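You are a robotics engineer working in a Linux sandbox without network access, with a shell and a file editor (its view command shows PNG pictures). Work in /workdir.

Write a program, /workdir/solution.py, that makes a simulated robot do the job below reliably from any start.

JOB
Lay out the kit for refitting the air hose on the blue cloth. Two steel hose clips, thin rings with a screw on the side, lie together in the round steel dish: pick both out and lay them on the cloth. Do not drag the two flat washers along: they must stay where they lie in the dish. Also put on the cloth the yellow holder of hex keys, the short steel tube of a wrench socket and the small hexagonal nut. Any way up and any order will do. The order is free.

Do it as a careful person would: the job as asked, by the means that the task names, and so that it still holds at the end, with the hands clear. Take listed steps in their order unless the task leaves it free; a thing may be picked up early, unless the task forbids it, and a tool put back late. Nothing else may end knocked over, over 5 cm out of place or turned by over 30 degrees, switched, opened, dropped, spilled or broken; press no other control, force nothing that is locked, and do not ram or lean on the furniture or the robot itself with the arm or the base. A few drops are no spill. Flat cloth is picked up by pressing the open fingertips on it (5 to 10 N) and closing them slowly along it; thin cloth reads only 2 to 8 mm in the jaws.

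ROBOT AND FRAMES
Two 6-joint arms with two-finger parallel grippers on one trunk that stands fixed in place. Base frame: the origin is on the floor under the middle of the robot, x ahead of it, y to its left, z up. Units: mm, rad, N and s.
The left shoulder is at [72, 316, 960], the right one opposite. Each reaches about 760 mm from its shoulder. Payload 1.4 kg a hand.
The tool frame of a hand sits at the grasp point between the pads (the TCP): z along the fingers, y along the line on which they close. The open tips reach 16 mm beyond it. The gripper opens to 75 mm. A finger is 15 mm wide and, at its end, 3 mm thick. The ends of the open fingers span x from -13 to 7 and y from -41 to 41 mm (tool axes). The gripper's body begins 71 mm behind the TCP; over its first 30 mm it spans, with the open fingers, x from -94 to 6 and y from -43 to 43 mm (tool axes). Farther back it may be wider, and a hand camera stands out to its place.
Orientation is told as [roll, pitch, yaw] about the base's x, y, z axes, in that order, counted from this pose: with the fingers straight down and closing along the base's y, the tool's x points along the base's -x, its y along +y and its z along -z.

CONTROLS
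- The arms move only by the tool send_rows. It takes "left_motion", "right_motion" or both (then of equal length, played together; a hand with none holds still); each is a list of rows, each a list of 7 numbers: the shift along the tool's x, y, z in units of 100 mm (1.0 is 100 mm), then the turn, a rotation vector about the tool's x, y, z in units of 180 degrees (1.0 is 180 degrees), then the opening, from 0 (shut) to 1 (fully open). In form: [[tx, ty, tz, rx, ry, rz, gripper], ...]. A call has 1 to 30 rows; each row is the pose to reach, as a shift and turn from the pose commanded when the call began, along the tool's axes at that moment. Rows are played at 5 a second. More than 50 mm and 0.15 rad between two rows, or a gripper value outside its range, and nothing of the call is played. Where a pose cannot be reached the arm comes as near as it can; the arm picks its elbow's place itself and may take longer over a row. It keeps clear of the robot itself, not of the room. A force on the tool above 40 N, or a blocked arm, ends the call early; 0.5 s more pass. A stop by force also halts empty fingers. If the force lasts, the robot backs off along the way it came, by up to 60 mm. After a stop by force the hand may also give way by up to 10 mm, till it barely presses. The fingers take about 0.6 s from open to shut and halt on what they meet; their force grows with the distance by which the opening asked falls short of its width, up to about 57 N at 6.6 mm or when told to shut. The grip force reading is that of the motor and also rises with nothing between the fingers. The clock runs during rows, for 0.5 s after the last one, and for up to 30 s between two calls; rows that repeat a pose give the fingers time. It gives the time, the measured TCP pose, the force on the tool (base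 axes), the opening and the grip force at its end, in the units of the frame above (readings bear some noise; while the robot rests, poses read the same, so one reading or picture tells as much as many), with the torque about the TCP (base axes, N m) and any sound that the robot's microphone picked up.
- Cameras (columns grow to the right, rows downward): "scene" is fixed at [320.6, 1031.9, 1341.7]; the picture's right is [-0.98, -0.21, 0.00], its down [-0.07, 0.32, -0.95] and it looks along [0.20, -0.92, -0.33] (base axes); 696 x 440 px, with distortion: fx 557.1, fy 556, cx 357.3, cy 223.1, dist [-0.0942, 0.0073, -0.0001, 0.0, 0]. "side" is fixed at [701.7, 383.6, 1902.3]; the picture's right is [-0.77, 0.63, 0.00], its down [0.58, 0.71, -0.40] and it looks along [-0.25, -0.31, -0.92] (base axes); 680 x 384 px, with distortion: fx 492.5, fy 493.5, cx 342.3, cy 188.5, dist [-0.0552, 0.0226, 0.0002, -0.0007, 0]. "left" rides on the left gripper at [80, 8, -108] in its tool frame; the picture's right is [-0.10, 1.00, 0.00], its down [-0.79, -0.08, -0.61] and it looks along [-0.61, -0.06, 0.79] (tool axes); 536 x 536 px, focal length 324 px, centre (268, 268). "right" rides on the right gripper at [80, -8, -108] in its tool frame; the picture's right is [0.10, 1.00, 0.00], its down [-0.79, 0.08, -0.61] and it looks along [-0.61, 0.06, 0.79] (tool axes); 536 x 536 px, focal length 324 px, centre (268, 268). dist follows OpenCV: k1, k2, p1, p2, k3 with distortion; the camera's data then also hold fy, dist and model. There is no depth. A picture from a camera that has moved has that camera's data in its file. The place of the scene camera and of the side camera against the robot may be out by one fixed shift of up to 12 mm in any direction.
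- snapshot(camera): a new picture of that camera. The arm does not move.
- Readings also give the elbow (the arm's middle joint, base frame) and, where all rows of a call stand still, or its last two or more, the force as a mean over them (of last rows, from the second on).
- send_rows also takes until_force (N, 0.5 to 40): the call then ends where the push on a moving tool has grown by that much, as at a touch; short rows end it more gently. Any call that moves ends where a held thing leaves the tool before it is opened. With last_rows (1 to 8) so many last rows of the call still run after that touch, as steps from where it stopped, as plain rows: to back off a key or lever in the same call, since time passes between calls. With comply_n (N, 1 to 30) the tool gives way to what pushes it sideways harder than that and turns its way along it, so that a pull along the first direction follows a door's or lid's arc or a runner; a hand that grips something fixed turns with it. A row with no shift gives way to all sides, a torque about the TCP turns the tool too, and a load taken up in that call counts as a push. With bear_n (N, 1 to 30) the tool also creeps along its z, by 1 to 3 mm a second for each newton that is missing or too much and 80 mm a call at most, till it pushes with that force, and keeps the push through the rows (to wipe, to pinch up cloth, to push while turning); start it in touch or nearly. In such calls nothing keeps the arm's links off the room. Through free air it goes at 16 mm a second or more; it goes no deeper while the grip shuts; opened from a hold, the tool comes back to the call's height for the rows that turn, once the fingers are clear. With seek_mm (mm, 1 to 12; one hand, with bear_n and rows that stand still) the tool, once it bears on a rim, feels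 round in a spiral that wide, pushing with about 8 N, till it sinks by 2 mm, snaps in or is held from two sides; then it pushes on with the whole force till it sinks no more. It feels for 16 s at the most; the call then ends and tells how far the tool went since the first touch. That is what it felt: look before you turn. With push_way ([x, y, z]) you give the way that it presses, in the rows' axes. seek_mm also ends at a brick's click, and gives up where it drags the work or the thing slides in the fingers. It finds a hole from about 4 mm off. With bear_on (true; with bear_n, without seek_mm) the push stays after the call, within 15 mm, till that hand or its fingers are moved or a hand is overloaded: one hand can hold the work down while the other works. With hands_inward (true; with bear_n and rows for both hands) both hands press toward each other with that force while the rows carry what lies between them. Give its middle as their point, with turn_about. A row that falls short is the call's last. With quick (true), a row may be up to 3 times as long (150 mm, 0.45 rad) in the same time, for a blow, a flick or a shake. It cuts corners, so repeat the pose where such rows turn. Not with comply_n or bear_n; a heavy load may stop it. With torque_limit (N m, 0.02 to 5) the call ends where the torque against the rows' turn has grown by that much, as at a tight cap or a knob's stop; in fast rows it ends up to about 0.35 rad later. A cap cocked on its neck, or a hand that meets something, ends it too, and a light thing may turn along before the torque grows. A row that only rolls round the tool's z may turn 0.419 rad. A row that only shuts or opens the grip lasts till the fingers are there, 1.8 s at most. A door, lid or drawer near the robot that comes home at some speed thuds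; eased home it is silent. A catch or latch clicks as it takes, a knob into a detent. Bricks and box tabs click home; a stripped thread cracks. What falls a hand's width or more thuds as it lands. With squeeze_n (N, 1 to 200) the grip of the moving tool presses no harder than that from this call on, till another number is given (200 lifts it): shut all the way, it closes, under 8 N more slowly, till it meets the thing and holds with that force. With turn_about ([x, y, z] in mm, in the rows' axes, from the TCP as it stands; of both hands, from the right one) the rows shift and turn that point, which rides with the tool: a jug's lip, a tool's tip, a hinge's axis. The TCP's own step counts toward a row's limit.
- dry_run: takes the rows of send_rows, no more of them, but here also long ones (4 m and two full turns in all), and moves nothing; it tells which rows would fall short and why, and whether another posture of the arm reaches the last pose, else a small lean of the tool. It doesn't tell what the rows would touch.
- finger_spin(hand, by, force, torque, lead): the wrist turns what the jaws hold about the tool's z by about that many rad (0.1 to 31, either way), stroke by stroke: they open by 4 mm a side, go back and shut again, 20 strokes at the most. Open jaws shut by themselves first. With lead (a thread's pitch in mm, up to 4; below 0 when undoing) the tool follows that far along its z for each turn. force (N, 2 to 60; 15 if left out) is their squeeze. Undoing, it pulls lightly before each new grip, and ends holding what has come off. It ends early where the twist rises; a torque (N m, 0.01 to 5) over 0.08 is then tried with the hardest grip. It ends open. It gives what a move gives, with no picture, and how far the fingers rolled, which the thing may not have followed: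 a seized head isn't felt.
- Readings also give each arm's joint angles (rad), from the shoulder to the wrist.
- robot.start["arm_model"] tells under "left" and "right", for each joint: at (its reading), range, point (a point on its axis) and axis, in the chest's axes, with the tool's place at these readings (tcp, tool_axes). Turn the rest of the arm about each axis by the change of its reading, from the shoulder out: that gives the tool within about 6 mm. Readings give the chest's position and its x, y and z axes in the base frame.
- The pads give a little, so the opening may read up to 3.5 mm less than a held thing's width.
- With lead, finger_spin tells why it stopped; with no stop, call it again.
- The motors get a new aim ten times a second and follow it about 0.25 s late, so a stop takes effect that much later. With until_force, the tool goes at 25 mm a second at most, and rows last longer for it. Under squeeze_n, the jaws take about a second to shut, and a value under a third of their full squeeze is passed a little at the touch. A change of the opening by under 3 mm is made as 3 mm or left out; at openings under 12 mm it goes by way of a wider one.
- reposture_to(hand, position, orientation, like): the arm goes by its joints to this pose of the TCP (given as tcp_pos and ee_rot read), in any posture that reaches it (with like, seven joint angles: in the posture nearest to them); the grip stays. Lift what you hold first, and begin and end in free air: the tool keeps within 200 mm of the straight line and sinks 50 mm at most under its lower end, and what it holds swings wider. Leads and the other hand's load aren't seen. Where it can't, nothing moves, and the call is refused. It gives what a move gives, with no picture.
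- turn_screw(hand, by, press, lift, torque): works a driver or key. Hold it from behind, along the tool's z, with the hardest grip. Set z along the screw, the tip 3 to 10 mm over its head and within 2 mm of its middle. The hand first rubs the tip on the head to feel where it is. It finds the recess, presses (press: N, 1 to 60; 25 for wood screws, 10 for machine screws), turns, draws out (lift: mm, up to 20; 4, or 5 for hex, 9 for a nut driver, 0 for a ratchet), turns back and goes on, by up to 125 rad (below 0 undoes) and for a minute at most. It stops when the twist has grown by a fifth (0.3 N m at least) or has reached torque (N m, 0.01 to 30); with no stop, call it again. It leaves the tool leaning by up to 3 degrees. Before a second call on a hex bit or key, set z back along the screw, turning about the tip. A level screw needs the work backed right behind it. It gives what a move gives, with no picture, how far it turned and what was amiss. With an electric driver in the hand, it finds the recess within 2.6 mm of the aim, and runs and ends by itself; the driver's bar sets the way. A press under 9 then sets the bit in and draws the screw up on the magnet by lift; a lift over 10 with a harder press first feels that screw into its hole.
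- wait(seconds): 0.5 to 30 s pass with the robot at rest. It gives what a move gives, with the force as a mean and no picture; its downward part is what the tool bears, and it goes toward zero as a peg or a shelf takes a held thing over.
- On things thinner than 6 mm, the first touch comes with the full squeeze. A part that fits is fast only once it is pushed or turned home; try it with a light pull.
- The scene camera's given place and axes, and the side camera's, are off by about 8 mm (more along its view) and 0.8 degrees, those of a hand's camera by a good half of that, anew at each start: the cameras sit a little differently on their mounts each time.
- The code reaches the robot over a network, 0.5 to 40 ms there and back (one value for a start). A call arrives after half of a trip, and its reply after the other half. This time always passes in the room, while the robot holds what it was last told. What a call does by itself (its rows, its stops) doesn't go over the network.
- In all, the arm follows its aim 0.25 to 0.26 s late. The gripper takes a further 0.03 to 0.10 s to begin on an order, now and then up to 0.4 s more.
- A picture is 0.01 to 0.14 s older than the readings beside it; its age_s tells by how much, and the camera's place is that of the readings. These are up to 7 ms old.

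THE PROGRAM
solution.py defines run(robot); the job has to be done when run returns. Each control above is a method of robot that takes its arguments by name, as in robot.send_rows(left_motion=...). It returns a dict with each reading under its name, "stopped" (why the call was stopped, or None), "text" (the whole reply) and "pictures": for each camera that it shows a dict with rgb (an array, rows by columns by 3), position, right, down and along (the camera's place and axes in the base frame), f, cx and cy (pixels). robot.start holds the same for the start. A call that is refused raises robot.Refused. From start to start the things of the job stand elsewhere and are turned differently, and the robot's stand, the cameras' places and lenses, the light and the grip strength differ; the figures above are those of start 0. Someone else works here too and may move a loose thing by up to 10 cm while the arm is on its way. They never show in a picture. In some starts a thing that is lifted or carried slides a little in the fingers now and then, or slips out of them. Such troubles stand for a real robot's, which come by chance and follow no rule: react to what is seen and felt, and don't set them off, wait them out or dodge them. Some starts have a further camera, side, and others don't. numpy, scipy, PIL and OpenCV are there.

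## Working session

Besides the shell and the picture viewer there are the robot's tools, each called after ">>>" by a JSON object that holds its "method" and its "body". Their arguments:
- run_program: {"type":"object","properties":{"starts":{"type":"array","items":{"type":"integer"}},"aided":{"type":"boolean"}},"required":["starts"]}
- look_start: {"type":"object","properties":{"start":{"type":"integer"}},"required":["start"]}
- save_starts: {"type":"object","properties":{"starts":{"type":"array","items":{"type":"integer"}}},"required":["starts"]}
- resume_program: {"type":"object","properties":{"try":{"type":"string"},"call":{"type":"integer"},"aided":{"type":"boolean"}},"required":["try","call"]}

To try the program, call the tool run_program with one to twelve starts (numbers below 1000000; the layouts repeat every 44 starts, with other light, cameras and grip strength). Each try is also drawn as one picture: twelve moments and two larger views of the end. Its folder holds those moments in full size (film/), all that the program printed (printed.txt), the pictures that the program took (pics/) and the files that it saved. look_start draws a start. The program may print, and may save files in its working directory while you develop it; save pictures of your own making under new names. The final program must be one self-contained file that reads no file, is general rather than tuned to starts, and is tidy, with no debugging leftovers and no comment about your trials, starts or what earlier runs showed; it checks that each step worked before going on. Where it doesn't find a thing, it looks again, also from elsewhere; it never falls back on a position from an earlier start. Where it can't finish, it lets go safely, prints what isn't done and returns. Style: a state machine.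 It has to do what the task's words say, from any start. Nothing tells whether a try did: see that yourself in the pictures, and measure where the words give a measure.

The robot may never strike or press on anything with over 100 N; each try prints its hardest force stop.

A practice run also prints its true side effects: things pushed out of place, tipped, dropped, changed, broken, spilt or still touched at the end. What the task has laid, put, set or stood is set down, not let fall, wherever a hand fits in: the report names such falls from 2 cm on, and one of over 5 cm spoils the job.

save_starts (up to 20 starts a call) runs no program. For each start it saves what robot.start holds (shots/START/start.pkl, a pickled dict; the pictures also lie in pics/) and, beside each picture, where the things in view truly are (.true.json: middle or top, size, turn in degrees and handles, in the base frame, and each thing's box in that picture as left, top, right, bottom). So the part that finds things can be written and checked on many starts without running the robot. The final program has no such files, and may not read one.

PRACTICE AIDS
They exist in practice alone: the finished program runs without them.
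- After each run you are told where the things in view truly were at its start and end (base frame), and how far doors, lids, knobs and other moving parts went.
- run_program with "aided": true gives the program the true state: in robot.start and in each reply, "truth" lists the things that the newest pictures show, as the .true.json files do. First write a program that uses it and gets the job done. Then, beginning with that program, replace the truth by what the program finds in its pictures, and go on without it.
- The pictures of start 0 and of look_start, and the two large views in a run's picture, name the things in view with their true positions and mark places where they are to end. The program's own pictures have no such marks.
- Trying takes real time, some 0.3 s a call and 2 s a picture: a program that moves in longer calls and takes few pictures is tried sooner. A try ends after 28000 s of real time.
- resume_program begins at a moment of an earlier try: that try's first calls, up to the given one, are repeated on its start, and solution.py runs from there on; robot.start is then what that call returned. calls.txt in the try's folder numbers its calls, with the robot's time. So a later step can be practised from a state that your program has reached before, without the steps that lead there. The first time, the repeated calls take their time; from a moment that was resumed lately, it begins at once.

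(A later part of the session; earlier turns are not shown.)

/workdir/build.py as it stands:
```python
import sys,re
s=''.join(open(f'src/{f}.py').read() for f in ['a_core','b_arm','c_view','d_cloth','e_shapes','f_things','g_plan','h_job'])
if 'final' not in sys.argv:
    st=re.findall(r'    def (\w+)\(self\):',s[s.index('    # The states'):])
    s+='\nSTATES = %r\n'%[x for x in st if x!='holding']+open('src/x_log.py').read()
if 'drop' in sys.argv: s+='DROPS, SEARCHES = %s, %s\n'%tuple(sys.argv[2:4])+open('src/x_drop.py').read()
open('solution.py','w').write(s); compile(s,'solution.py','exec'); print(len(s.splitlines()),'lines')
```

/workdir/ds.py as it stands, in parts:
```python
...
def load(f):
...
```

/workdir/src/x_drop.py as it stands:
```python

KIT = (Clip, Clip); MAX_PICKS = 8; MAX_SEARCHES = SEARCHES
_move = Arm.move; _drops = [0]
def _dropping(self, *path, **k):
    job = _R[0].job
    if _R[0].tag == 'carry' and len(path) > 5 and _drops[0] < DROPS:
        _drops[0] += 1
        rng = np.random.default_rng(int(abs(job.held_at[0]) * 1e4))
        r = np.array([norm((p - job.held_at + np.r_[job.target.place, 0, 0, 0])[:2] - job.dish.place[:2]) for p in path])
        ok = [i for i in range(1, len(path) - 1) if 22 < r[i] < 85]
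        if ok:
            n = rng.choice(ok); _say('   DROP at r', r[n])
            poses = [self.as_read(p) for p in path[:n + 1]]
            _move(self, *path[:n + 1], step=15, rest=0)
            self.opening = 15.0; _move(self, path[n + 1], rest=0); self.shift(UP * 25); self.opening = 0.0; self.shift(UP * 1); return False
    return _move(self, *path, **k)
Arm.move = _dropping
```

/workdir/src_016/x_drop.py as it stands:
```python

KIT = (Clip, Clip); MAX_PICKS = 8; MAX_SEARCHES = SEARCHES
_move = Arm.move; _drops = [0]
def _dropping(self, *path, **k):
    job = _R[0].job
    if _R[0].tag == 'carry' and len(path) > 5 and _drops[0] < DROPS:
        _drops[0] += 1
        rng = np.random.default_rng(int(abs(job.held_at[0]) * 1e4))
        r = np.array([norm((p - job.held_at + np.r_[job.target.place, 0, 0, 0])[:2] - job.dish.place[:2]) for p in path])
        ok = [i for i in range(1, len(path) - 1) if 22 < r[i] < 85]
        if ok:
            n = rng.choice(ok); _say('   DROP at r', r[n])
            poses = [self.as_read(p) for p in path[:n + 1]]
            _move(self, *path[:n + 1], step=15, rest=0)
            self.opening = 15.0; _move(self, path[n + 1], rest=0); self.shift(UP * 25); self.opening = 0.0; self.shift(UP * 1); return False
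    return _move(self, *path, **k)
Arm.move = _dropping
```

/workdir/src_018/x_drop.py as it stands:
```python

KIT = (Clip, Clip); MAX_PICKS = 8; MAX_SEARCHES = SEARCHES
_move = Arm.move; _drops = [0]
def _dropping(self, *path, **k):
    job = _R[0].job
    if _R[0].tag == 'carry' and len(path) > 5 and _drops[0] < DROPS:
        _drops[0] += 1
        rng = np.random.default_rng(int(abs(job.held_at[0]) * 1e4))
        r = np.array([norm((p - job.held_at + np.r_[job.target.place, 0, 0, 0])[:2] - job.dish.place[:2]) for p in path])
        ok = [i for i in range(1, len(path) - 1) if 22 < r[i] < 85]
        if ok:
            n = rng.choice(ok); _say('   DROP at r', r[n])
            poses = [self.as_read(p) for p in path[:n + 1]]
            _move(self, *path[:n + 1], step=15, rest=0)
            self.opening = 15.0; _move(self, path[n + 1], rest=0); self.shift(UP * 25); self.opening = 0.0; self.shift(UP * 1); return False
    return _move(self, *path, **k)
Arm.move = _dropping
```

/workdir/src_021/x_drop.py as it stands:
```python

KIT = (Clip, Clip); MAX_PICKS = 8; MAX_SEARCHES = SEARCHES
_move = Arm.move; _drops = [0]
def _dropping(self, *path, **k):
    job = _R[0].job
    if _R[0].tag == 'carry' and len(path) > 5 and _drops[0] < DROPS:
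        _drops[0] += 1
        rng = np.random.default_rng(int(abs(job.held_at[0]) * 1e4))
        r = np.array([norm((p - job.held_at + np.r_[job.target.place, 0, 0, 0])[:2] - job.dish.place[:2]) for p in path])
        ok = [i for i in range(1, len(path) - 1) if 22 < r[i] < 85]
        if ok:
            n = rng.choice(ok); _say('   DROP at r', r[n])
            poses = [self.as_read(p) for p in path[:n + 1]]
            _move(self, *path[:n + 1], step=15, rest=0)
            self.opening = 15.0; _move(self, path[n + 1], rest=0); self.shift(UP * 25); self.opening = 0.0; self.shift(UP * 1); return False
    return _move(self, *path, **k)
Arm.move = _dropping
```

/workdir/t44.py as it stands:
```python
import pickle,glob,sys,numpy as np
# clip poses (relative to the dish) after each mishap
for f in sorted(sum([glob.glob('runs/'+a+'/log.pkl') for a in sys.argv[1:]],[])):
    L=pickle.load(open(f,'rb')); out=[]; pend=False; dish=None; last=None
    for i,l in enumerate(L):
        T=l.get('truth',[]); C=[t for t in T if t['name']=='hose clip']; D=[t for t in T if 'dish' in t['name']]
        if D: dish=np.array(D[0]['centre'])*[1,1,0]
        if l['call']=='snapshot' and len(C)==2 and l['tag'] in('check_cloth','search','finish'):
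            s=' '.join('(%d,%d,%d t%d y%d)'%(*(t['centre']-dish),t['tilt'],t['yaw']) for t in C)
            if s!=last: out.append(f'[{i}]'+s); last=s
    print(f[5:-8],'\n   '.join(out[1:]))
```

>>> {"method": "run_program", "body": {"starts": [29,35,36], "aided": true}}

```text
start 29: the program ran to its end; ended at 363 s after 254 calls; force stops 0; side effects: none; picture: runs/023_start29/film.png
truly, at the start (base frame, mm): hose clip middle [550.0, -20.0, 900.0], turned -90.0 degrees; shop cloth middle [600.0, -200.0, 881.0], its own corners [[491.0, -112.0, 881.0], [513.0, -309.0, 881.0], [710.0, -289.0, 883.0], [689.0, -90.0, 881.0]], 100% lying open; hose clip middle [550.0, 22.0, 900.0], turned -90.0 degrees; nut middle [339.0, 59.0, 884.0], turned 123.0 degrees; socket middle [420.0, -144.0, 894.0], turned -47.0 degrees; hex key set middle [591.0, -409.0, 894.0], turned 78.0 degrees; washer middle [590.0, 0.0, 895.0], turned -90.0 degrees; washer middle [510.0, -10.0, 895.0], turned -90.0 degrees; steel parts dish middle [550.0, 0.0, 901.0], turned -90.0 degrees; data key middle [681.0, 300.0, 907.0], slid to -0.0 (shut 0.0, open 2.0); erase key middle [711.0, 283.0, 907.0], slid to -0.0 (shut 0.0, open 2.0); read key middle [711.0, 317.0, 907.0], slid to -0.0 (shut 0.0, open 2.0); fault code reader middle [723.0, 300.0, 891.0], turned -90.0 degrees
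truly, at the end (base frame, mm): hose clip middle [604.0, -220.0, 887.0], turned -72.0 degrees; shop cloth middle [601.0, -200.0, 881.0], its own corners [[492.0, -112.0, 881.0], [514.0, -309.0, 881.0], [711.0, -288.0, 883.0], [689.0, -90.0, 881.0]], 100% lying open; hose clip middle [553.0, -150.0, 905.0], turned 26.0 degrees; nut middle [339.0, 59.0, 884.0], turned 123.0 degrees; socket middle [420.0, -144.0, 894.0], turned -47.0 degrees; hex key set middle [591.0, -409.0, 894.0], turned 78.0 degrees; washer middle [590.0, 0.0, 895.0], turned -90.0 degrees; washer middle [510.0, -10.0, 895.0], turned -90.0 degrees; cross-head screwdriver middle [642.0, -568.0, 893.0], turned -82.0 degrees
truly, parts that move: data key slides from 0 (shut) to 2 (open) mm: -0 at the start, -0 to -0 on the way, -0 at the end; erase key slides from 0 (shut) to 2 (open) mm: -0 at the start, -0 to -0 on the way, -0 at the end; read key slides from 0 (shut) to 2 (open) mm: -0 at the start, -0 to -0 on the way, -0 at the end

start 35: the program ran to its end; ended at 275 s after 207 calls; force stops 0; side effects: none; picture: runs/023_start35/film.png
truly, at the start (base frame, mm): hose clip middle [550.0, -20.0, 900.0], turned -90.0 degrees; shop cloth middle [600.0, -200.0, 881.0], its own corners [[491.0, -112.0, 881.0], [513.0, -309.0, 881.0], [710.0, -289.0, 883.0], [689.0, -90.0, 881.0]], 100% lying open; hose clip middle [550.0, 22.0, 900.0], turned -90.0 degrees; nut middle [477.0, 122.0, 884.0], turned 76.0 degrees; socket middle [423.0, -145.0, 894.0], turned 108.0 degrees; hex key set middle [580.0, -356.0, 894.0], turned 147.0 degrees; washer middle [590.0, 0.0, 895.0], turned -90.0 degrees; washer middle [510.0, -10.0, 895.0], turned -90.0 degrees; steel parts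 dish middle [550.0, 0.0, 901.0], turned -90.0 degrees; data key middle [681.0, 300.0, 907.0], slid to -0.0 (shut 0.0, open 2.0); read key middle [711.0, 317.0, 907.0], slid to -0.0 (shut 0.0, open 2.0); erase key middle [711.0, 283.0, 907.0], slid to -0.0 (shut 0.0, open 2.0); fault code reader middle [723.0, 300.0, 891.0], turned -90.0 degrees
truly, at the end (base frame, mm): hose clip middle [640.0, -146.0, 887.0], turned 90.0 degrees; shop cloth middle [600.0, -200.0, 881.0], its own corners [[492.0, -111.0, 881.0], [512.0, -309.0, 881.0], [710.0, -289.0, 883.0], [689.0, -90.0, 881.0]], 100% lying open; hose clip middle [562.0, -156.0, 887.0], turned -93.0 degrees; nut middle [477.0, 122.0, 884.0], turned 76.0 degrees; socket middle [423.0, -145.0, 894.0], turned 108.0 degrees; hex key set middle [580.0, -356.0, 894.0], turned 147.0 degrees; washer middle [590.0, 0.0, 895.0], turned -90.0 degrees; washer middle [510.0, -10.0, 895.0], turned -90.0 degrees; cross-head screwdriver middle [642.0, -568.0, 893.0], turned -82.0 degrees
truly, parts that move: data key slides from 0 (shut) to 2 (open) mm: -0 at the start, -0 to -0 on the way, -0 at the end; read key slides from 0 (shut) to 2 (open) mm: -0 at the start, -0 to -0 on the way, -0 at the end; erase key slides from 0 (shut) to 2 (open) mm: -0 at the start, -0 to -0 on the way, -0 at the end

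start 36: the program ran to its end; ended at 207 s after 165 calls; force stops 0; side effects: none; picture: runs/023_start36/film.png
truly, at the start (base frame, mm): hose clip middle [550.0, -20.0, 900.0], turned -90.0 degrees; shop cloth middle [600.0, -200.0, 881.0], its own corners [[491.0, -112.0, 881.0], [513.0, -309.0, 881.0], [710.0, -289.0, 883.0], [689.0, -90.0, 881.0]], 100% lying open; hose clip middle [550.0, 22.0, 900.0], turned -90.0 degrees; nut middle [445.0, -18.0, 884.0], turned 45.0 degrees; socket middle [351.0, -185.0, 894.0], turned 175.0 degrees; hex key set middle [509.0, -411.0, 894.0], turned -28.0 degrees; washer middle [590.0, 0.0, 895.0], turned -90.0 degrees; washer middle [510.0, -10.0, 895.0], turned -90.0 degrees; steel parts dish middle [550.0, 0.0, 901.0], turned -90.0 degrees; data key middle [681.0, 300.0, 907.0], slid to -0.0 (shut 0.0, open 2.0); erase key middle [711.0, 283.0, 907.0], slid to -0.0 (shut 0.0, open 2.0); read key middle [711.0, 317.0, 907.0], slid to -0.0 (shut 0.0, open 2.0); fault code reader middle [723.0, 300.0, 891.0], turned -90.0 degrees
truly, at the end (base frame, mm): hose clip middle [584.0, -153.0, 885.0], turned 136.0 degrees; shop cloth middle [601.0, -199.0, 881.0], its own corners [[493.0, -110.0, 881.0], [512.0, -307.0, 881.0], [710.0, -288.0, 883.0], [690.0, -90.0, 881.0]], 100% lying open; hose clip middle [618.0, -205.0, 887.0], turned -90.0 degrees; nut middle [445.0, -18.0, 884.0], turned 45.0 degrees; socket middle [351.0, -185.0, 894.0], turned 175.0 degrees; hex key set middle [509.0, -411.0, 894.0], turned -28.0 degrees; washer middle [590.0, 0.0, 895.0], turned -90.0 degrees; washer middle [510.0, -10.0, 895.0], turned -90.0 degrees; cross-head screwdriver middle [642.0, -568.0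, 893.0], turned -82.0 degrees
truly, parts that move: data key slides from 0 (shut) to 2 (open) mm: -0 at the start, -0 to -0 on the way, -0 at the end; erase key slides from 0 (shut) to 2 (open) mm: -0 at the start, -0 to -0 on the way, -0 at the end; read key slides from 0 (shut) to 2 (open) mm: -0 at the start, -0 to -0 on the way, -0 at the end
```

```bash
cd /workdir; python3 tr.py '023_*'; python3 t44.py '023_*'; cat runs/023_*/printed.txt
```

```text
023_start29 FIND_CLOTH[4] c(606,-200) FIND_DISH[38] 
  Clip/r[45] p8.5 d f-1 w0.8 DROP PUT_BACK[70] c(606,-201) LEAN.59t0[81] LEAN.50t0[81] 
  Clip/r[81] LEAN.66t0[87] LEAN.54t0[87] p9.4 d f1 w3.9 DROP PUT_BACK[110] c(606,-201) rec-Cl.09[117] LEAN.54t90[123] LEAN.45t0[123] 
  Clip/r[123] rec-Cl.13[125] LEAN.65t90[131] LEAN.52t0[131] p8.1 d fFAIL-3 w8.1 f-4 c(606,-201) rec-Cl.14[166] LEAN.48t88[172] 
  Clip/r[172] LEAN.50t0[178] p5.4 d f1 d f0 w3.1 f0 rec-Cl.11[236] c(607,-199) rec-Cl.09[238] LEAN.49t88[244] 
  fin[246] t=344.1
023_start35 FIND_CLOTH[4] c(604,-210) FIND_DISH[38] 
  Clip/r[45] p7.7 d f-1 w3.1 DROP PUT_BACK[71] c(604,-209) rec-Cl.06[78] LEAN.34t59[84] LEAN.56t0[92] LEAN.31t57[92] 
  Clip/r[98] p13.1 d f-2 w2.9 f6 c(606,-210) 
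  Clip/r[137] LEAN.55t0[143] p7.2 d f1 d f0 w2.7 f0 c(605,-210) 
  fin[203] t=262.4
023_start36 FIND_CLOTH[4] c(596,-205) FIND_DISH[38] 
  Clip/r[45] p7.3 d f-2 w2.5 DROP PUT_BACK[72] c(596,-207) 
  Clip/r[79] p2.8 d f1 w3.1 f3 c(597,-207) 
  Clip/r[116] p6.8 d f-1 w2.3 f0 c(597,-204) 
  fin[157] t=188.2
023_start29 [75](1,-39,900 t0 y-67) (0,22,900 t0 y-90)
   [115](1,-39,900 t0 y-67) (-22,-91,904 t92 y32)
   [164](1,-39,900 t0 y-67) (3,-149,905 t92 y26)
   [236](54,-220,887 t0 y-72) (3,-150,905 t92 y26)
023_start35 [76](88,-50,886 t0 y105) (0,22,900 t0 y-90)
   [135](90,-146,887 t0 y90) (0,22,900 t0 y-90)
   [201](90,-146,887 t0 y90) (12,-156,887 t0 y-93)
023_start36 [77](28,-93,885 t173 y129) (0,22,900 t0 y-90)
   [114](34,-153,885 t175 y136) (0,22,900 t0 y-90)
   [155](34,-153,885 t175 y136) (68,-205,887 t0 y-90)
```

```bash
cd /workdir; python3 build.py drop 3 4
```

```text
1590 lines
```

>>> {"method": "run_program", "body": {"starts": [1,4,9,13,20,27], "aided": true}}

```text
start 1: the program ran to its end; ended at 305 s after 252 calls; force stops 0; side effects: none; picture: runs/024_start1/film.png
truly, at the start (base frame, mm): hose clip middle [550.0, -20.0, 900.0], turned -90.0 degrees; shop cloth middle [600.0, -200.0, 881.0], its own corners [[491.0, -112.0, 881.0], [513.0, -309.0, 881.0], [710.0, -289.0, 883.0], [689.0, -90.0, 881.0]], 100% lying open; hose clip middle [550.0, 22.0, 900.0], turned -90.0 degrees; nut middle [366.0, 63.0, 884.0], turned 21.0 degrees; socket middle [381.0, -88.0, 894.0], turned 60.0 degrees; hex key set middle [545.0, -411.0, 894.0], turned -38.0 degrees; washer middle [590.0, 0.0, 895.0], turned -90.0 degrees; washer middle [510.0, -10.0, 895.0], turned -90.0 degrees; steel parts dish middle [550.0, 0.0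, 901.0], turned -90.0 degrees; data key middle [681.0, 300.0, 907.0], slid to -0.0 (shut 0.0, open 2.0); fault code reader middle [723.0, 300.0, 891.0], turned -90.0 degrees
truly, at the end (base frame, mm): hose clip middle [552.0, -154.0, 887.0], turned 127.0 degrees; shop cloth middle [607.0, -200.0, 881.0], its own corners [[497.0, -114.0, 881.0], [522.0, -311.0, 881.0], [719.0, -286.0, 883.0], [694.0, -88.0, 881.0]], 100% lying open; hose clip middle [623.0, -164.0, 887.0], turned -131.0 degrees; nut middle [366.0, 63.0, 884.0], turned 21.0 degrees; socket middle [381.0, -88.0, 894.0], turned 60.0 degrees; hex key set middle [545.0, -411.0, 894.0], turned -38.0 degrees; washer middle [591.0, 0.0, 895.0], turned -90.0 degrees; washer middle [510.0, -10.0, 895.0], turned -90.0 degrees; cross-head screwdriver middle [642.0, -568.0, 893.0], turned -82.0 degrees
truly, parts that move: data key slides from 0 (shut) to 2 (open) mm: -0 at the start, -0 to -0 on the way, -0 at the end; erase key slides from 0 (shut) to 2 (open) mm: -0 at the start, -0 to -0 on the way, -0 at the end; read key slides from 0 (shut) to 2 (open) mm: -0 at the start, -0 to -0 on the way, -0 at the end

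start 4: the program ran to its end; ended at 504 s after 354 calls; force stops 0; side effects: none; picture: runs/024_start4/film.png
truly, at the start (base frame, mm): hose clip middle [550.0, 30.0, 900.0], turned -90.0 degrees; shop cloth middle [600.0, -150.0, 881.0], its own corners [[491.0, -62.0, 881.0], [513.0, -259.0, 881.0], [710.0, -239.0, 883.0], [689.0, -40.0, 881.0]], 100% lying open; hose clip middle [550.0, 72.0, 900.0], turned -90.0 degrees; nut middle [394.0, -49.0, 884.0], turned 167.0 degrees; socket middle [403.0, -128.0, 894.0], turned -91.0 degrees; hex key set middle [452.0, -438.0, 894.0], turned -36.0 degrees; washer middle [590.0, 50.0, 895.0], turned -90.0 degrees; washer middle [510.0, 40.0, 895.0], turned -90.0 degrees; steel parts dish middle [550.0, 50.0, 901.0], turned -90.0 degrees; data key middle [681.0, 350.0, 907.0], slid to -0.0 (shut 0.0, open 2.0); erase key middle [711.0, 333.0, 907.0], slid to -0.0 (shut 0.0, open 2.0); fault code reader middle [723.0, 350.0, 891.0], turned -90.0 degrees
truly, at the end (base frame, mm): hose clip middle [615.0, -96.0, 885.0], turned 86.0 degrees; shop cloth middle [602.0, -149.0, 881.0], its own corners [[494.0, -59.0, 881.0], [513.0, -257.0, 881.0], [710.0, -239.0, 883.0], [692.0, -40.0, 881.0]], 100% lying open; hose clip middle [547.0, -129.0, 885.0], turned -104.0 degrees; nut middle [394.0, -49.0, 884.0], turned 167.0 degrees; socket middle [403.0, -128.0, 894.0], turned -91.0 degrees; hex key set middle [452.0, -438.0, 894.0], turned -36.0 degrees; washer middle [590.0, 50.0, 895.0], turned -90.0 degrees; washer middle [510.0, 40.0, 895.0], turned -90.0 degrees; cross-head screwdriver middle [642.0, -518.0, 893.0], turned -82.0 degrees
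truly, parts that move: data key slides from 0 (shut) to 2 (open) mm: -0 at the start, -0 to -0 on the way, -0 at the end; erase key slides from 0 (shut) to 2 (open) mm: -0 at the start, -0 to -0 on the way, -0 at the end; read key slides from 0 (shut) to 2 (open) mm: -0 at the start, -0 to -0 on the way, -0 at the end

start 9: the program ran to its end; ended at 341 s after 233 calls; force stops 0; side effects: hose clip was let fall 4 cm into its place; picture: runs/024_start9/film.png
truly, at the start (base frame, mm): hose clip middle [550.0, -20.0, 900.0], turned -90.0 degrees; shop cloth middle [600.0, -200.0, 881.0], its own corners [[491.0, -112.0, 881.0], [513.0, -309.0, 881.0], [710.0, -289.0, 883.0], [689.0, -90.0, 881.0]], 100% lying open; hose clip middle [550.0, 22.0, 900.0], turned -90.0 degrees; nut middle [431.0, -73.0, 884.0], turned -31.0 degrees; socket middle [447.0, -162.0, 894.0], turned -127.0 degrees; hex key set middle [556.0, -429.0, 894.0], turned 53.0 degrees; washer middle [590.0, 0.0, 895.0], turned -90.0 degrees; washer middle [510.0, -10.0, 895.0], turned -90.0 degrees; steel parts dish middle [550.0, 0.0, 901.0], turned -90.0 degrees; data key middle [681.0, 300.0, 907.0], slid to -0.0 (shut 0.0, open 2.0); erase key middle [711.0, 283.0, 907.0], slid to -0.0 (shut 0.0, open 2.0); read key middle [711.0, 317.0, 907.0], slid to -0.0 (shut 0.0, open 2.0); fault code reader middle [723.0, 300.0, 891.0], turned -90.0 degrees
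truly, at the end (base frame, mm): hose clip middle [552.0, -195.0, 885.0], turned 105.0 degrees; shop cloth middle [600.0, -200.0, 881.0], its own corners [[491.0, -111.0, 881.0], [513.0, -309.0, 881.0], [710.0, -289.0, 883.0], [689.0, -90.0, 881.0]], 100% lying open; hose clip middle [584.0, -132.0, 887.0], turned -143.0 degrees; nut middle [431.0, -73.0, 884.0], turned -31.0 degrees; socket middle [447.0, -162.0, 894.0], turned -127.0 degrees; hex key set middle [556.0, -429.0, 894.0], turned 53.0 degrees; washer middle [590.0, 0.0, 895.0], turned -90.0 degrees; washer middle [510.0, -10.0, 895.0], turned -90.0 degrees; cross-head screwdriver middle [642.0, -568.0, 893.0], turned -82.0 degrees
truly, parts that move: data key slides from 0 (shut) to 2 (open) mm: -0 at the start, -0 to -0 on the way, -0 at the end; erase key slides from 0 (shut) to 2 (open) mm: -0 at the start, -0 to -0 on the way, -0 at the end; read key slides from 0 (shut) to 2 (open) mm: -0 at the start, -0 to -0 on the way, -0 at the end

start 13: the program ran to its end; ended at 328 s after 262 calls; force stops 0; side effects: none; picture: runs/024_start13/film.png
truly, at the start (base frame, mm): hose clip middle [550.0, -20.0, 900.0], turned -90.0 degrees; shop cloth middle [600.0, -200.0, 881.0], its own corners [[491.0, -112.0, 881.0], [513.0, -309.0, 881.0], [710.0, -289.0, 883.0], [689.0, -90.0, 881.0]], 100% lying open; hose clip middle [550.0, 22.0, 900.0], turned -90.0 degrees; nut middle [389.0, -1.0, 884.0], turned 157.0 degrees; socket middle [396.0, -132.0, 894.0], turned -66.0 degrees; hex key set middle [635.0, -400.0, 894.0], turned -23.0 degrees; washer middle [590.0, 0.0, 895.0], turned -90.0 degrees; washer middle [510.0, -10.0, 895.0], turned -90.0 degrees; steel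 parts dish middle [550.0, 0.0, 901.0], turned -90.0 degrees; data key middle [681.0, 300.0, 907.0], slid to -0.0 (shut 0.0, open 2.0); erase key middle [711.0, 283.0, 907.0], slid to -0.0 (shut 0.0, open 2.0); read key middle [711.0, 317.0, 907.0], slid to -0.0 (shut 0.0, open 2.0); fault code reader middle [723.0, 300.0, 891.0], turned -90.0 degrees
truly, at the end (base frame, mm): hose clip middle [588.0, -148.0, 885.0], turned 90.0 degrees; shop cloth middle [605.0, -196.0, 881.0], its own corners [[502.0, -100.0, 881.0], [509.0, -299.0, 881.0], [708.0, -292.0, 883.0], [700.0, -93.0, 881.0]], 100% lying open; hose clip middle [551.0, -207.0, 905.0], turned 10.0 degrees; nut middle [389.0, -1.0, 884.0], turned 157.0 degrees; socket middle [396.0, -132.0, 894.0], turned -66.0 degrees; hex key set middle [635.0, -400.0, 894.0], turned -23.0 degrees; washer middle [590.0, 0.0, 895.0], turned -90.0 degrees; washer middle [510.0, -10.0, 895.0], turned -90.0 degrees; cross-head screwdriver middle [642.0, -568.0, 893.0], turned -82.0 degrees
truly, parts that move: data key slides from 0 (shut) to 2 (open) mm: -0 at the start, -0 to -0 on the way, -0 at the end; erase key slides from 0 (shut) to 2 (open) mm: -0 at the start, -0 to -0 on the way, -0 at the end; read key slides from 0 (shut) to 2 (open) mm: -0 at the start, -0 to -0 on the way, -0 at the end

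start 20: the program ran to its end; ended at 326 s after 241 calls; force stops 0; side effects: none; picture: runs/024_start20/film.png
truly, at the start (base frame, mm): hose clip middle [550.0, -20.0, 900.0], turned -90.0 degrees; shop cloth middle [600.0, -200.0, 881.0], its own corners [[491.0, -112.0, 881.0], [513.0, -309.0, 881.0], [710.0, -289.0, 883.0], [689.0, -90.0, 881.0]], 100% lying open; hose clip middle [550.0, 22.0, 900.0], turned -90.0 degrees; nut middle [396.0, -25.0, 884.0], turned 30.0 degrees; socket middle [431.0, -169.0, 894.0], turned 105.0 degrees; hex key set middle [456.0, -433.0, 894.0], turned 28.0 degrees; washer middle [590.0, 0.0, 895.0], turned -90.0 degrees; washer middle [510.0, -10.0, 895.0], turned -90.0 degrees; steel parts dish middle [550.0, 0.0, 901.0], turned -90.0 degrees; data key middle [681.0, 300.0, 907.0], slid to -0.0 (shut 0.0, open 2.0); erase key middle [711.0, 283.0, 907.0], slid to -0.0 (shut 0.0, open 2.0); read key middle [711.0, 317.0, 907.0], slid to -0.0 (shut 0.0, open 2.0); fault code reader middle [723.0, 300.0, 891.0], turned -90.0 degrees
truly, at the end (base frame, mm): hose clip middle [549.0, -155.0, 887.0], turned 54.0 degrees; shop cloth middle [600.0, -200.0, 881.0], its own corners [[492.0, -111.0, 881.0], [513.0, -309.0, 881.0], [710.0, -289.0, 883.0], [689.0, -90.0, 881.0]], 100% lying open; hose clip middle [622.0, -147.0, 887.0], turned -82.0 degrees; nut middle [396.0, -25.0, 884.0], turned 30.0 degrees; socket middle [431.0, -169.0, 894.0], turned 105.0 degrees; hex key set middle [456.0, -433.0, 894.0], turned 28.0 degrees; washer middle [590.0, 0.0, 895.0], turned -90.0 degrees; washer middle [510.0, -10.0, 895.0], turned -90.0 degrees; cross-head screwdriver middle [642.0, -568.0,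 893.0], turned -82.0 degrees
truly, parts that move: data key slides from 0 (shut) to 2 (open) mm: -0 at the start, -0 to -0 on the way, -0 at the end; erase key slides from 0 (shut) to 2 (open) mm: -0 at the start, -0 to -0 on the way, -0 at the end; read key slides from 0 (shut) to 2 (open) mm: -0 at the start, -0 to -0 on the way, -0 at the end

start 27: the program ran to its end; ended at 292 s after 225 calls; force stops 0; side effects: none; picture: runs/024_start27/film.png
truly, at the start (base frame, mm): hose clip middle [550.0, -20.0, 900.0], turned -90.0 degrees; shop cloth middle [600.0, -200.0, 881.0], its own corners [[491.0, -112.0, 881.0], [513.0, -309.0, 881.0], [710.0, -289.0, 883.0], [689.0, -90.0, 881.0]], 100% lying open; hose clip middle [550.0, 22.0, 900.0], turned -90.0 degrees; nut middle [412.0, 93.0, 884.0], turned 58.0 degrees; socket middle [386.0, -83.0, 894.0], turned -57.0 degrees; hex key set middle [461.0, -471.0, 894.0], turned -91.0 degrees; washer middle [590.0, 0.0, 895.0], turned -90.0 degrees; washer middle [510.0, -10.0, 895.0], turned -90.0 degrees; steel parts dish middle [550.0, 0.0, 901.0], turned -90.0 degrees
truly, at the end (base frame, mm): hose clip middle [545.0, -158.0, 887.0], turned 124.0 degrees; shop cloth middle [600.0, -202.0, 881.0], its own corners [[488.0, -117.0, 881.0], [515.0, -314.0, 881.0], [712.0, -288.0, 883.0], [686.0, -90.0, 881.0]], 100% lying open; hose clip middle [619.0, -151.0, 900.0], turned -168.0 degrees; nut middle [412.0, 93.0, 884.0], turned 58.0 degrees; socket middle [386.0, -83.0, 894.0], turned -57.0 degrees; hex key set middle [461.0, -471.0, 894.0], turned -91.0 degrees; washer middle [590.0, 0.0, 895.0], turned -90.0 degrees; washer middle [510.0, -10.0, 895.0], turned -90.0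 degrees; cross-head screwdriver middle [642.0, -568.0, 893.0], turned -82.0 degrees
truly, parts that move: data key slides from 0 (shut) to 2 (open) mm: -0 at the start, -0 to -0 on the way, -0 at the end; erase key slides from 0 (shut) to 2 (open) mm: -0 at the start, -0 to -0 on the way, -0 at the end; read key slides from 0 (shut) to 2 (open) mm: -0 at the start, -0 to -0 on the way, -0 at the end
```

```bash
cd /workdir; python3 tr.py '024_*'; python3 t44.py '024_*'; cat runs/024_*/printed.txt
```

```text
024_start1 FIND_CLOTH[4] c(604,-201) FIND_DISH[38] 
  Clip/r[45] p9.3 d f-1 w3.4 DROP PUT_BACK[73] c(604,-202) rec-Cl.01[80] LEAN.27t33[86] 
  Clip/r[90] p0.5 d f-7 d f-0 w3.4 f0 c(605,-203) 
  Clip/r[160] p7.9 d f-1 w0.8 DROP PUT_BACK[186] c(605,-202) LEAN.55t0[197] 
  Clip/r[197] LEAN.52t0[203] p8.0 d f-0 w3.4 f1 c(612,-202) 
  fin[248] t=292.8
024_start13 FIND_CLOTH[4] c(601,-205) FIND_DISH[38] 
  Clip/r[45] p8.0 d f-1 w2.9 DROP PUT_BACK[71] c(601,-206) rec-Cl0.04[78] LEAN.31t0[84] 
  Clip/r[88] p3.0 d f0 d f0 d f-0 w0.7 f1 c(606,-203) 
  Clip/r[164] p7.1 d f2 w2.9 DROP PUT_BACK[189] c(606,-202) rec-Cl.03[196] LEAN.64t89[202] LEAN.28t0[202] 
  Clip/r[202] rec-Cl.01[204] LEAN.60t91[210] p5.5 d f1 w10.8 f-4 c(606,-202) rec-Cl.05[252] LEAN.54t91[258] LEAN.64t0[258] 
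  fin[258] t=308.8
024_start20 FIND_CLOTH[4] c(596,-204) FIND_DISH[38] 
  Clip/r[45] p7.7 d f-1 w0.9 DROP PUT_BACK[70] c(597,-206) rec-Cl0.01[77] LEAN.32t57[83] LEAN.57t0[91] LEAN.34t46[91] 
  Clip/r[93] p0.8 d f-6 w2.2 f1 c(597,-206) 
  Clip/r[140] LEAN.56t0[146] p7.1 d f0 w3.3 DROP PUT_BACK[171] c(597,-206) LEAN.53t0[182] 
  Clip/r[182] LEAN.42t0[188] p7.5 d f-1 w3.3 f-0 c(597,-207) 
  fin[233] t=306.1
024_start27 FIND_CLOTH[4] c(611,-206) FIND_DISH[38] 
  Clip/r[45] p8.6 d f-1 w0.7 DROP PUT_BACK[70] c(611,-209) rec-Cl.01[77] LEAN.29t37[83] 
  Clip/r[87] p0.5 d f-3 w2.9 f-2 c(611,-210) 
  Clip/r[138] p8.3 d f0 w0.7 DROP PUT_BACK[164] c(612,-209) rec-Cl.01[171] LEAN.40t90[177] 
  Clip/r[177] LEAN.40t89[183] p10.9 d fFAIL-0 w7.8 f2 c(611,-209) rec-Cl.11[215] LEAN.40t91[221] 
  fin[221] t=276.2
024_start4 FIND_CLOTH[4] c(609,-156) FIND_DISH[38] 
  Clip/r[45] p13.6 d f1 w2.2 DROP PUT_BACK[70] c(609,-156) rec-Cl.09[77] LEAN.47t0[84] 
  Clip/l[84] LEAN.61t0[90] LEAN.49t0[90] p17.4RELAY d f-1 w0.5 DROP PUT_BACK[114] c(608,-155) rec-Cl0.09[123] LEAN.32t45[129] 
  Clip/r[134] p1.9 d f3 w0.0 PUT_BACK[157] c(609,-158) 
  Clip/r[166] p2.0 d f3 w0.0 PUT_BACK[188] c(609,-158) 
  Clip/r[197] p2.1 d f-3 w2.5 f3 c(610,-158) 
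  Clip/r[243] LEAN.36t0[249] p10.2 d f1 w4.0 STOP: the held thing left the too[268] PUT_BACK[268] c(609,-157) LEAN.52t0[280] 
  Clip/r[281] LEAN.40t0[287] p10.9 d f1 d f0 w4.0 f1 c(611,-157) 
  fin[350] t=490.9
024_start9 FIND_CLOTH[4] c(600,-207) FIND_DISH[38] 
  Clip/r[45] p7.2 d f-1 w3.0 DROP PUT_BACK[71] c(601,-208) rec-Cl.00[78] LEAN.58t0[84] 
  Clip/r[84] LEAN.56t0[90] LEAN.57t0[90] p8.7 d f2 d f-0 w0.7 DROP PUT_BACK[126] c(601,-208) rec-Cl.02[133] LEAN.49t20[139] LEAN.45t0[139] 
  Clip/r[139] LEAN.46t20[145] LEAN.42t0[145] p11.9 d fFAIL-2 w3.7 DROP PUT_BACK[164] c(602,-210) rec-Cl0.00[171] LEAN.55t0[177] LEAN.30t53[177] 
  Clip/r[181] LEAN.59t0[187] p4.3 d f0 w3.3 f1 c(601,-209) 
  fin[229] t=328.1
024_start1 [78](-67,-148,887 t2 y141) (0,22,900 t0 y-90)
   [158](-4,-154,887 t0 y125) (0,22,900 t0 y-90)
   [191](-4,-154,887 t0 y125) (9,-4,901 t4 y-91)
   [246](2,-154,887 t0 y127) (73,-164,887 t0 y-131)
024_start13 [76](39,-115,886 t176 y129) (0,22,900 t0 y-90)
   [162](38,-148,885 t175 y90) (0,22,900 t0 y-90)
   [194](38,-148,885 t175 y90) (-32,-98,906 t90 y73)
   [250](38,-148,885 t175 y90) (1,-207,905 t92 y10)
024_start20 [75](-77,-82,886 t0 y80) (0,22,900 t0 y-90)
   [138](-1,-155,887 t0 y54) (0,22,900 t0 y-90)
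   [176](-1,-155,887 t0 y54) (15,-16,901 t3 y-90)
   [231](-1,-155,887 t0 y54) (72,-147,887 t0 y-82)
024_start27 [75](-55,-118,887 t2 y137) (0,22,900 t0 y-90)
   [136](-5,-158,887 t0 y124) (0,22,900 t0 y-90)
   [169](-5,-158,887 t0 y124) (23,-37,913 t91 y-161)
   [213](-5,-158,887 t0 y124) (69,-151,900 t91 y-168)
024_start4 [75](0,-29,899 t175 y76) (0,22,900 t0 y-90)
   [120](1,-29,899 t175 y76) (-160,32,885 t175 y-95)
   [162](1,-29,899 t175 y76) (-163,35,885 t175 y-95)
   [193](1,-29,899 t175 y76) (-162,37,885 t175 y-95)
   [241](1,-29,899 t175 y76) (-5,-181,885 t175 y-103)
   [273](7,-25,899 t175 y89) (-5,-181,885 t175 y-103)
   [348](65,-146,885 t175 y86) (-3,-179,885 t175 y-104)
024_start9 [76](-6,-22,899 t175 y116) (0,22,900 t0 y-90)
   [131](-6,-21,899 t175 y115) (3,-39,904 t160 y136)
   [169](-7,-20,899 t175 y115) (34,-132,887 t1 y-143)
   [227](2,-195,885 t175 y105) (34,-132,887 t1 y-143)
```

```bash
cd /workdir; sed -n '/^\[134\] == prepare/,/^\[197\] == prepare/p' runs/024_start4/trace.txt | cut -c1-190 | grep -v "== choose\|== search\|let_go"; cat > t61.py <<'EOF'
import pickle,glob,numpy as np,re
# all clip grips: width after the grip, later widths, and whether it was really held
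for f in sorted(glob.glob('runs/0[12]*/log.pkl')):
    if int(f[5:8])<19: continue
    L=pickle.load(open(f,'rb')); out=[]
    for i,l in enumerate(L):
        if l['tag']=='grip' and l['kw'].get('squeeze_n')==200 and 'Clip' in l['target'][0]:
            h=l['side']; out.append('%.1f/%.1f>%.1f F%.0f'%(L[i-1][h+'_grip_width'],l[h+'_grip_width'],L[i+1][h+'_grip_width'],l[h+'_gripper_force']))
    print(f[5:-8],' | '.join(out))
EOF
python3 t61.py
```

```text
[134] == prepare Clip right t=215.8
[136]    recognise True Clip s0.30 [395.3  83.  880. ] y340
[136]    plan 1.9  out [-2.5  0.4  0. ] grip [-17.1  12.7   0. ] [50. 23.  0.] spot [ 534.9 -121.8  882.    35.6   23.     0. ]
[136] == approach Clip right t=220.3
[138]    track True Clip s0.46 [391.2  75.6 890.6] y0 miss [ 12.2  -0.4 -78.1]
[138] == hover Clip right t=222.3
[140]    track True Clip s0.50 [391.7  76.  888.7] y0 miss [  1.7  -1.2 -59.6]
[140] == descend Clip right t=223.9
[155]    feel True at [0.4 0.3 3.1]
[155]    after touch miss [-3.4  0.4  0. ]
[155] == grip Clip right t=235.1
[157]    width 0.0 pose [374.7  84.4 894.8  49.9  24.2  -0.2] stopped None
[157] == put_back Clip right t=239.2
[160] == check_cloth Clip right t=244.2
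[162]    cloth [ 608.9 -157.9    0.1] [-106]
[165]    recognise True Clip s0.42 [384.5  90.7 880. ] y280
[166] == prepare Clip right t=259.0
[168]    recognise True Clip s0.32 [391.9  86.  880. ] y350
[168]    plan 2.0  out [-2.5  0.4  0. ] grip [-20.4   7.    0. ] [70. 23.  0.] spot [ 535.8 -124.   882.    35.3   23.     0. ]
[168] == approach Clip right t=263.5
[170]    track True Clip s0.50 [390.4  75.8 891. ] y0 miss [ 11.3  -2.6 -85.7]
[170] == hover Clip right t=265.4
[172]    track True Clip s0.52 [390.6  76.7 889.2] y0 miss [  1.1   0.4 -53. ]
[172] == descend Clip right t=267.2
[186]    feel True at [-0.   0.   2.6]
[186]    after touch miss [-2.6  0.3  0. ]
[186] == grip Clip right t=277.7
[188]    width 0.0 pose [370.4  79.5 894.5  69.8  23.8  -0.9] stopped None
[188] == put_back Clip right t=281.6
[191] == check_cloth Clip right t=286.8
[193]    cloth [ 609.1 -157.8    0.1] [-106]
[196]    recognise True Clip s0.42 [385.8  91.  880. ] y280
[197] == prepare Clip right t=301.6
019_start18 0.6/0.6>0.6 F42 | 3.7/2.2>2.2 F53
019_start20 0.7/0.7>0.7 F42 | 4.0/3.3>3.3 F50
019_start23 3.9/3.1>2.8 F54 | 3.4/2.8>2.5 F55
019_start27 3.4/0.7>0.7 F57 | 3.9/0.8>0.8 F57
019_start35 3.8/2.9>2.9 F57 | 4.0/3.2>3.2 F57
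019_start36 3.8/3.0>3.0 F54 | 3.4/2.5>2.5 F54
020_start28 0.8/0.8>0.8 F59 | 3.9/2.3>2.3 F59
020_start31 4.0/3.2>0.7 F55 | 3.4/2.2>2.2 F55 | 11.4/10.7>10.7 F49
020_start34 2.8/2.8>2.8 F26 | 3.2/1.9>0.8 F52
020_start38 3.8/2.8>2.8 F50 | 4.2/3.4>3.4 F50
020_start40 1.0/1.0>1.0 F24 | 3.8/3.1>3.1 F56
020_start41 4.0/3.1>3.1 F60 | 3.4/2.2>2.2 F60
020_start42 3.6/2.8>2.6 F58 | 4.0/3.2>3.2 F58
020_start43 4.3/3.4>3.4 F54 | 3.7/2.5>2.5 F54
021_start29 1.4/0.6>0.6 F56 | 4.5/3.4>3.4 F56 | 3.4/2.5>2.5 F56 | 4.2/2.8>2.8 F56
021_start35 4.0/3.1>3.1 F57 | 3.4/3.4>3.4 F6 | 4.1/3.2>3.2 F57
021_start36 0.8/0.8>0.8 F41 | 3.5/2.5>2.5 F54 | 1.0/1.0>1.0 F0 | 0.0/0.0>32.0 F42
021_start38 3.8/2.9>2.9 F50 | 3.8/2.8>2.8 F50 | 4.1/3.2>3.2 F51 | 4.3/3.2>3.2 F49
021_start40 3.5/2.4>2.4 F56 | 4.2/3.1>3.1 F56 | 4.5/3.8>3.8 F56 | 4.2/3.1>3.1 F55
021_start41 0.6/0.6>0.6 F60 | 4.0/2.8>2.8 F60 | 0.6/0.6>0.6 F51 | 4.0/4.0>4.0 F8
022_start35 3.4/2.7>2.7 F57
023_start29 0.8/0.8>0.8 F40 | 3.9/3.9>3.9 F6 | 8.1/8.1>8.1 F17 | 4.2/3.1>3.1 F56
023_start35 4.0/3.1>3.1 F57 | 3.8/2.9>2.9 F58 | 3.8/2.7>2.5 F57
023_start36 3.4/2.5>2.5 F54 | 3.8/3.1>3.1 F54 | 3.2/2.3>2.3 F54
024_start1 4.2/3.4>3.4 F56 | 4.2/3.4>3.4 F56 | 3.0/0.8>0.8 F56 | 4.6/3.4>3.4 F56
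024_start13 3.6/2.9>2.9 F54 | 0.7/0.7>0.7 F41 | 2.9/2.9>2.9 F26 | 11.9/10.8>10.8 F47
024_start20 0.9/0.9>0.9 F34 | 2.6/2.2>2.0 F51 | 4.4/3.3>3.3 F50 | 4.0/3.3>3.3 F50
024_start27 0.7/0.7>0.7 F57 | 3.8/2.9>2.9 F57 | 0.7/0.7>0.7 F57 | 7.8/7.8>7.8 F30
024_start4 2.2/2.2>2.2 F29 | 3.5/0.5>0.5 F55 | 0.0/0.0>17.0 F20 | 0.0/0.0>17.0 F6 | 3.2/2.5>2.2 F55 | 4.0/4.0>0.0 F8 | 4.0/4.0>4.0 F8
024_start9 3.7/3.0>3.3 F51 | 0.7/0.7>0.7 F51 | 3.7/3.7>2.2 F18 | 4.1/3.3>3.3 F51
```

```bash
cd /workdir; cat > t62.py <<'EOF'
import pickle,glob,numpy as np,re
for f in sorted(glob.glob('runs/0[12]*/log.pkl')):
    if int(f[5:8])<14: continue
    L=pickle.load(open(f,'rb'))
    for i,l in enumerate(L):
        if l['tag']=='grip' and l['kw'].get('squeeze_n')==200:
            h=l['side']
            if l[h+'_gripper_force']<35 and l[h+'_grip_width']>0.2:
                print(f[5:-8],i,l['target'][0],' '.join('%s %.1f F%.0f dt%.1f;'%(L[k]['tag'][:3],L[k][h+'_grip_width'],L[k][h+'_gripper_force'],L[k]['t']-L[k-1]['t']) for k in range(i-1,i+5)))
EOF
python3 t62.py; sed -n '/^\[197\] == prepare/,/^\[222\]/p' runs/024_start4/trace.txt | cut -c1-170 | head -20
```

```text
015_start32 161 Clip gri 0.8 F32 dt2.3; gri 0.8 F32 dt1.5; lif 0.8 F32 dt1.7; car 0.8 F32 dt5.0; set 0.8 F32 dt0.7; set 0.8 F32 dt0.7;
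015_start9 113 Clip gri 4.1 F6 dt2.1; gri 4.1 F6 dt1.6; lif 4.1 F5 dt1.7; car 4.1 F5 dt4.8; set 4.1 F5 dt0.8; set 4.1 F6 dt0.8;
016_start27 119 Clip gri 2.7 F22 dt2.2; gri 2.7 F22 dt1.5; lif 2.7 F21 dt1.7; car 2.7 F22 dt1.4; car 14.7 F0 dt1.3; car 14.7 F0 dt0.9;
017_start34 212 Clip gri 2.1 F29 dt2.7; gri 2.1 F29 dt1.6; lif 2.0 F30 dt1.7; car 2.0 F29 dt1.5; car 15.0 F0 dt0.7; car 15.0 F0 dt0.9;
017_start34 252 Clip gri 4.4 F5 dt2.4; gri 4.4 F6 dt1.5; lif 3.2 F52 dt1.7; car 3.2 F52 dt4.7; set 3.2 F52 dt0.8; set 3.2 F52 dt0.7;
017_start38 108 Clip gri 0.8 F24 dt2.1; gri 0.8 F24 dt1.5; lif 0.8 F24 dt1.8; car 0.8 F25 dt5.0; set 0.8 F24 dt0.8; set 0.8 F24 dt0.7;
017_start41 119 Clip gri 8.1 F25 dt3.1; gri 8.1 F25 dt1.5; lif 8.1 F25 dt1.8; car 8.1 F25 dt1.4; car 15.2 F0 dt1.3; car 15.2 F0 dt0.9;
017_start41 266 Clip gri 4.0 F20 dt2.5; gri 4.0 F20 dt1.6; lif 4.0 F20 dt1.7; car 4.0 F20 dt2.1; car 14.9 F0 dt0.7; car 14.9 F0 dt0.9;
020_start34 117 Clip gri 2.8 F26 dt2.1; gri 2.8 F26 dt1.5; lif 2.8 F25 dt1.8; car 2.8 F25 dt4.9; set 2.8 F25 dt0.8; set 2.8 F25 dt0.7;
020_start40 109 Clip gri 1.0 F24 dt2.1; gri 1.0 F24 dt1.5; lif 1.0 F24 dt1.7; car 1.0 F24 dt4.6; set 1.0 F24 dt0.7; set 1.0 F24 dt0.8;
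021_start35 106 Clip gri 3.4 F6 dt2.1; gri 3.4 F6 dt1.5; lif 3.4 F6 dt1.8; car 3.4 F6 dt2.8; car 15.5 F0 dt1.2; car 15.5 F0 dt1.0;
021_start36 147 Clip gri 1.0 F0 dt3.1; gri 1.0 F0 dt1.6; lif 1.0 F0 dt1.7; car 1.0 F0 dt5.6; set 1.0 F0 dt0.8; set 1.0 F0 dt0.7;
021_start41 192 Clip gri 4.0 F8 dt2.2; gri 4.0 F8 dt1.5; lif 4.0 F8 dt1.7; car 4.0 F8 dt5.0; set 4.0 F8 dt0.7; set 4.0 F8 dt0.7;
023_start29 105 Clip gri 3.9 F6 dt2.1; gri 3.9 F6 dt1.5; lif 3.9 F7 dt1.7; car 3.9 F6 dt2.9; car 14.8 F0 dt1.3; car 14.8 F0 dt0.9;
023_start29 147 Clip gri 8.1 F18 dt3.2; gri 8.1 F17 dt1.5; lif 8.1 F18 dt1.7; car 8.1 F18 dt5.1; set 8.1 F18 dt0.8; set 8.1 F18 dt0.7;
024_start13 184 Clip gri 2.9 F26 dt2.3; gri 2.9 F26 dt1.5; lif 2.9 F25 dt1.7; car 2.9 F25 dt2.5; car 14.8 F0 dt0.8; car 14.8 F0 dt0.9;
024_start20 65 Clip gri 0.9 F35 dt2.3; gri 0.9 F34 dt1.6; lif 0.9 F35 dt1.7; car 0.9 F35 dt2.4; car 14.7 F0 dt0.7; car 14.7 F0 dt0.9;
024_start27 199 Clip gri 7.8 F31 dt3.1; gri 7.8 F30 dt1.5; lif 7.8 F30 dt1.7; car 7.8 F30 dt4.5; set 7.8 F30 dt0.7; set 7.8 F31 dt0.7;
024_start4 65 Clip gri 2.2 F29 dt2.2; gri 2.2 F29 dt1.5; lif 2.2 F29 dt1.8; car 2.2 F28 dt2.1; car 15.2 F0 dt0.8; car 15.2 F0 dt0.9;
024_start4 267 Clip gri 4.0 F9 dt2.1; gri 4.0 F8 dt1.6; lif 0.0 F42 dt1.3; let 17.0 F0 dt1.6; let 17.0 F0 dt2.1; let 17.0 F0 dt1.4;
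024_start4 323 Clip gri 4.0 F8 dt2.1; gri 4.0 F8 dt1.6; lif 4.0 F8 dt1.7; car 4.0 F7 dt5.0; set 4.0 F7 dt0.8; set 4.0 F8 dt0.7;
024_start9 159 Clip gri 3.7 F19 dt2.6; gri 3.7 F18 dt1.5; lif 2.2 F52 dt1.8; car 2.2 F51 dt1.9; car 15.5 F0 dt1.3; car 15.5 F0 dt1.0;
[197] == prepare Clip right t=301.6
[199]    recognise True Clip s0.36 [388.9  80.3 880. ] y10
[199]    plan 2.1  out [-2.5  0.4  0. ] grip [-12.  17.   0.] [30. 23.  0.] spot [ 535.9 -123.8  882.    35.3   23.     0. ]
[199] == approach Clip right t=306.1
[201]    track True Clip s0.51 [388.2  81.6 889.8] y0 miss [ 21.9   1.3 -87.8]
[201] == hover Clip right t=308.1
[203]    track True Clip s0.52 [390.6  81.3 887.2] y0 miss [  3.9  -3.7 -51.7]
[203] == descend Clip right t=309.9
[219]    feel True at [ 0.9  1.2 -2.9]
[219]    after touch miss [ 1.6 -1.1  0. ]
[219] == grip Clip right t=321.9
[221]    width 2.5 pose [375.3  97.3 886.8  29.9  24.2   0.2] stopped None
[221] == lift Clip right t=325.7
[222]    width 2.2 pose [371.3  95.8 907.3  30.1  23.5  -0.1] stopped None
```

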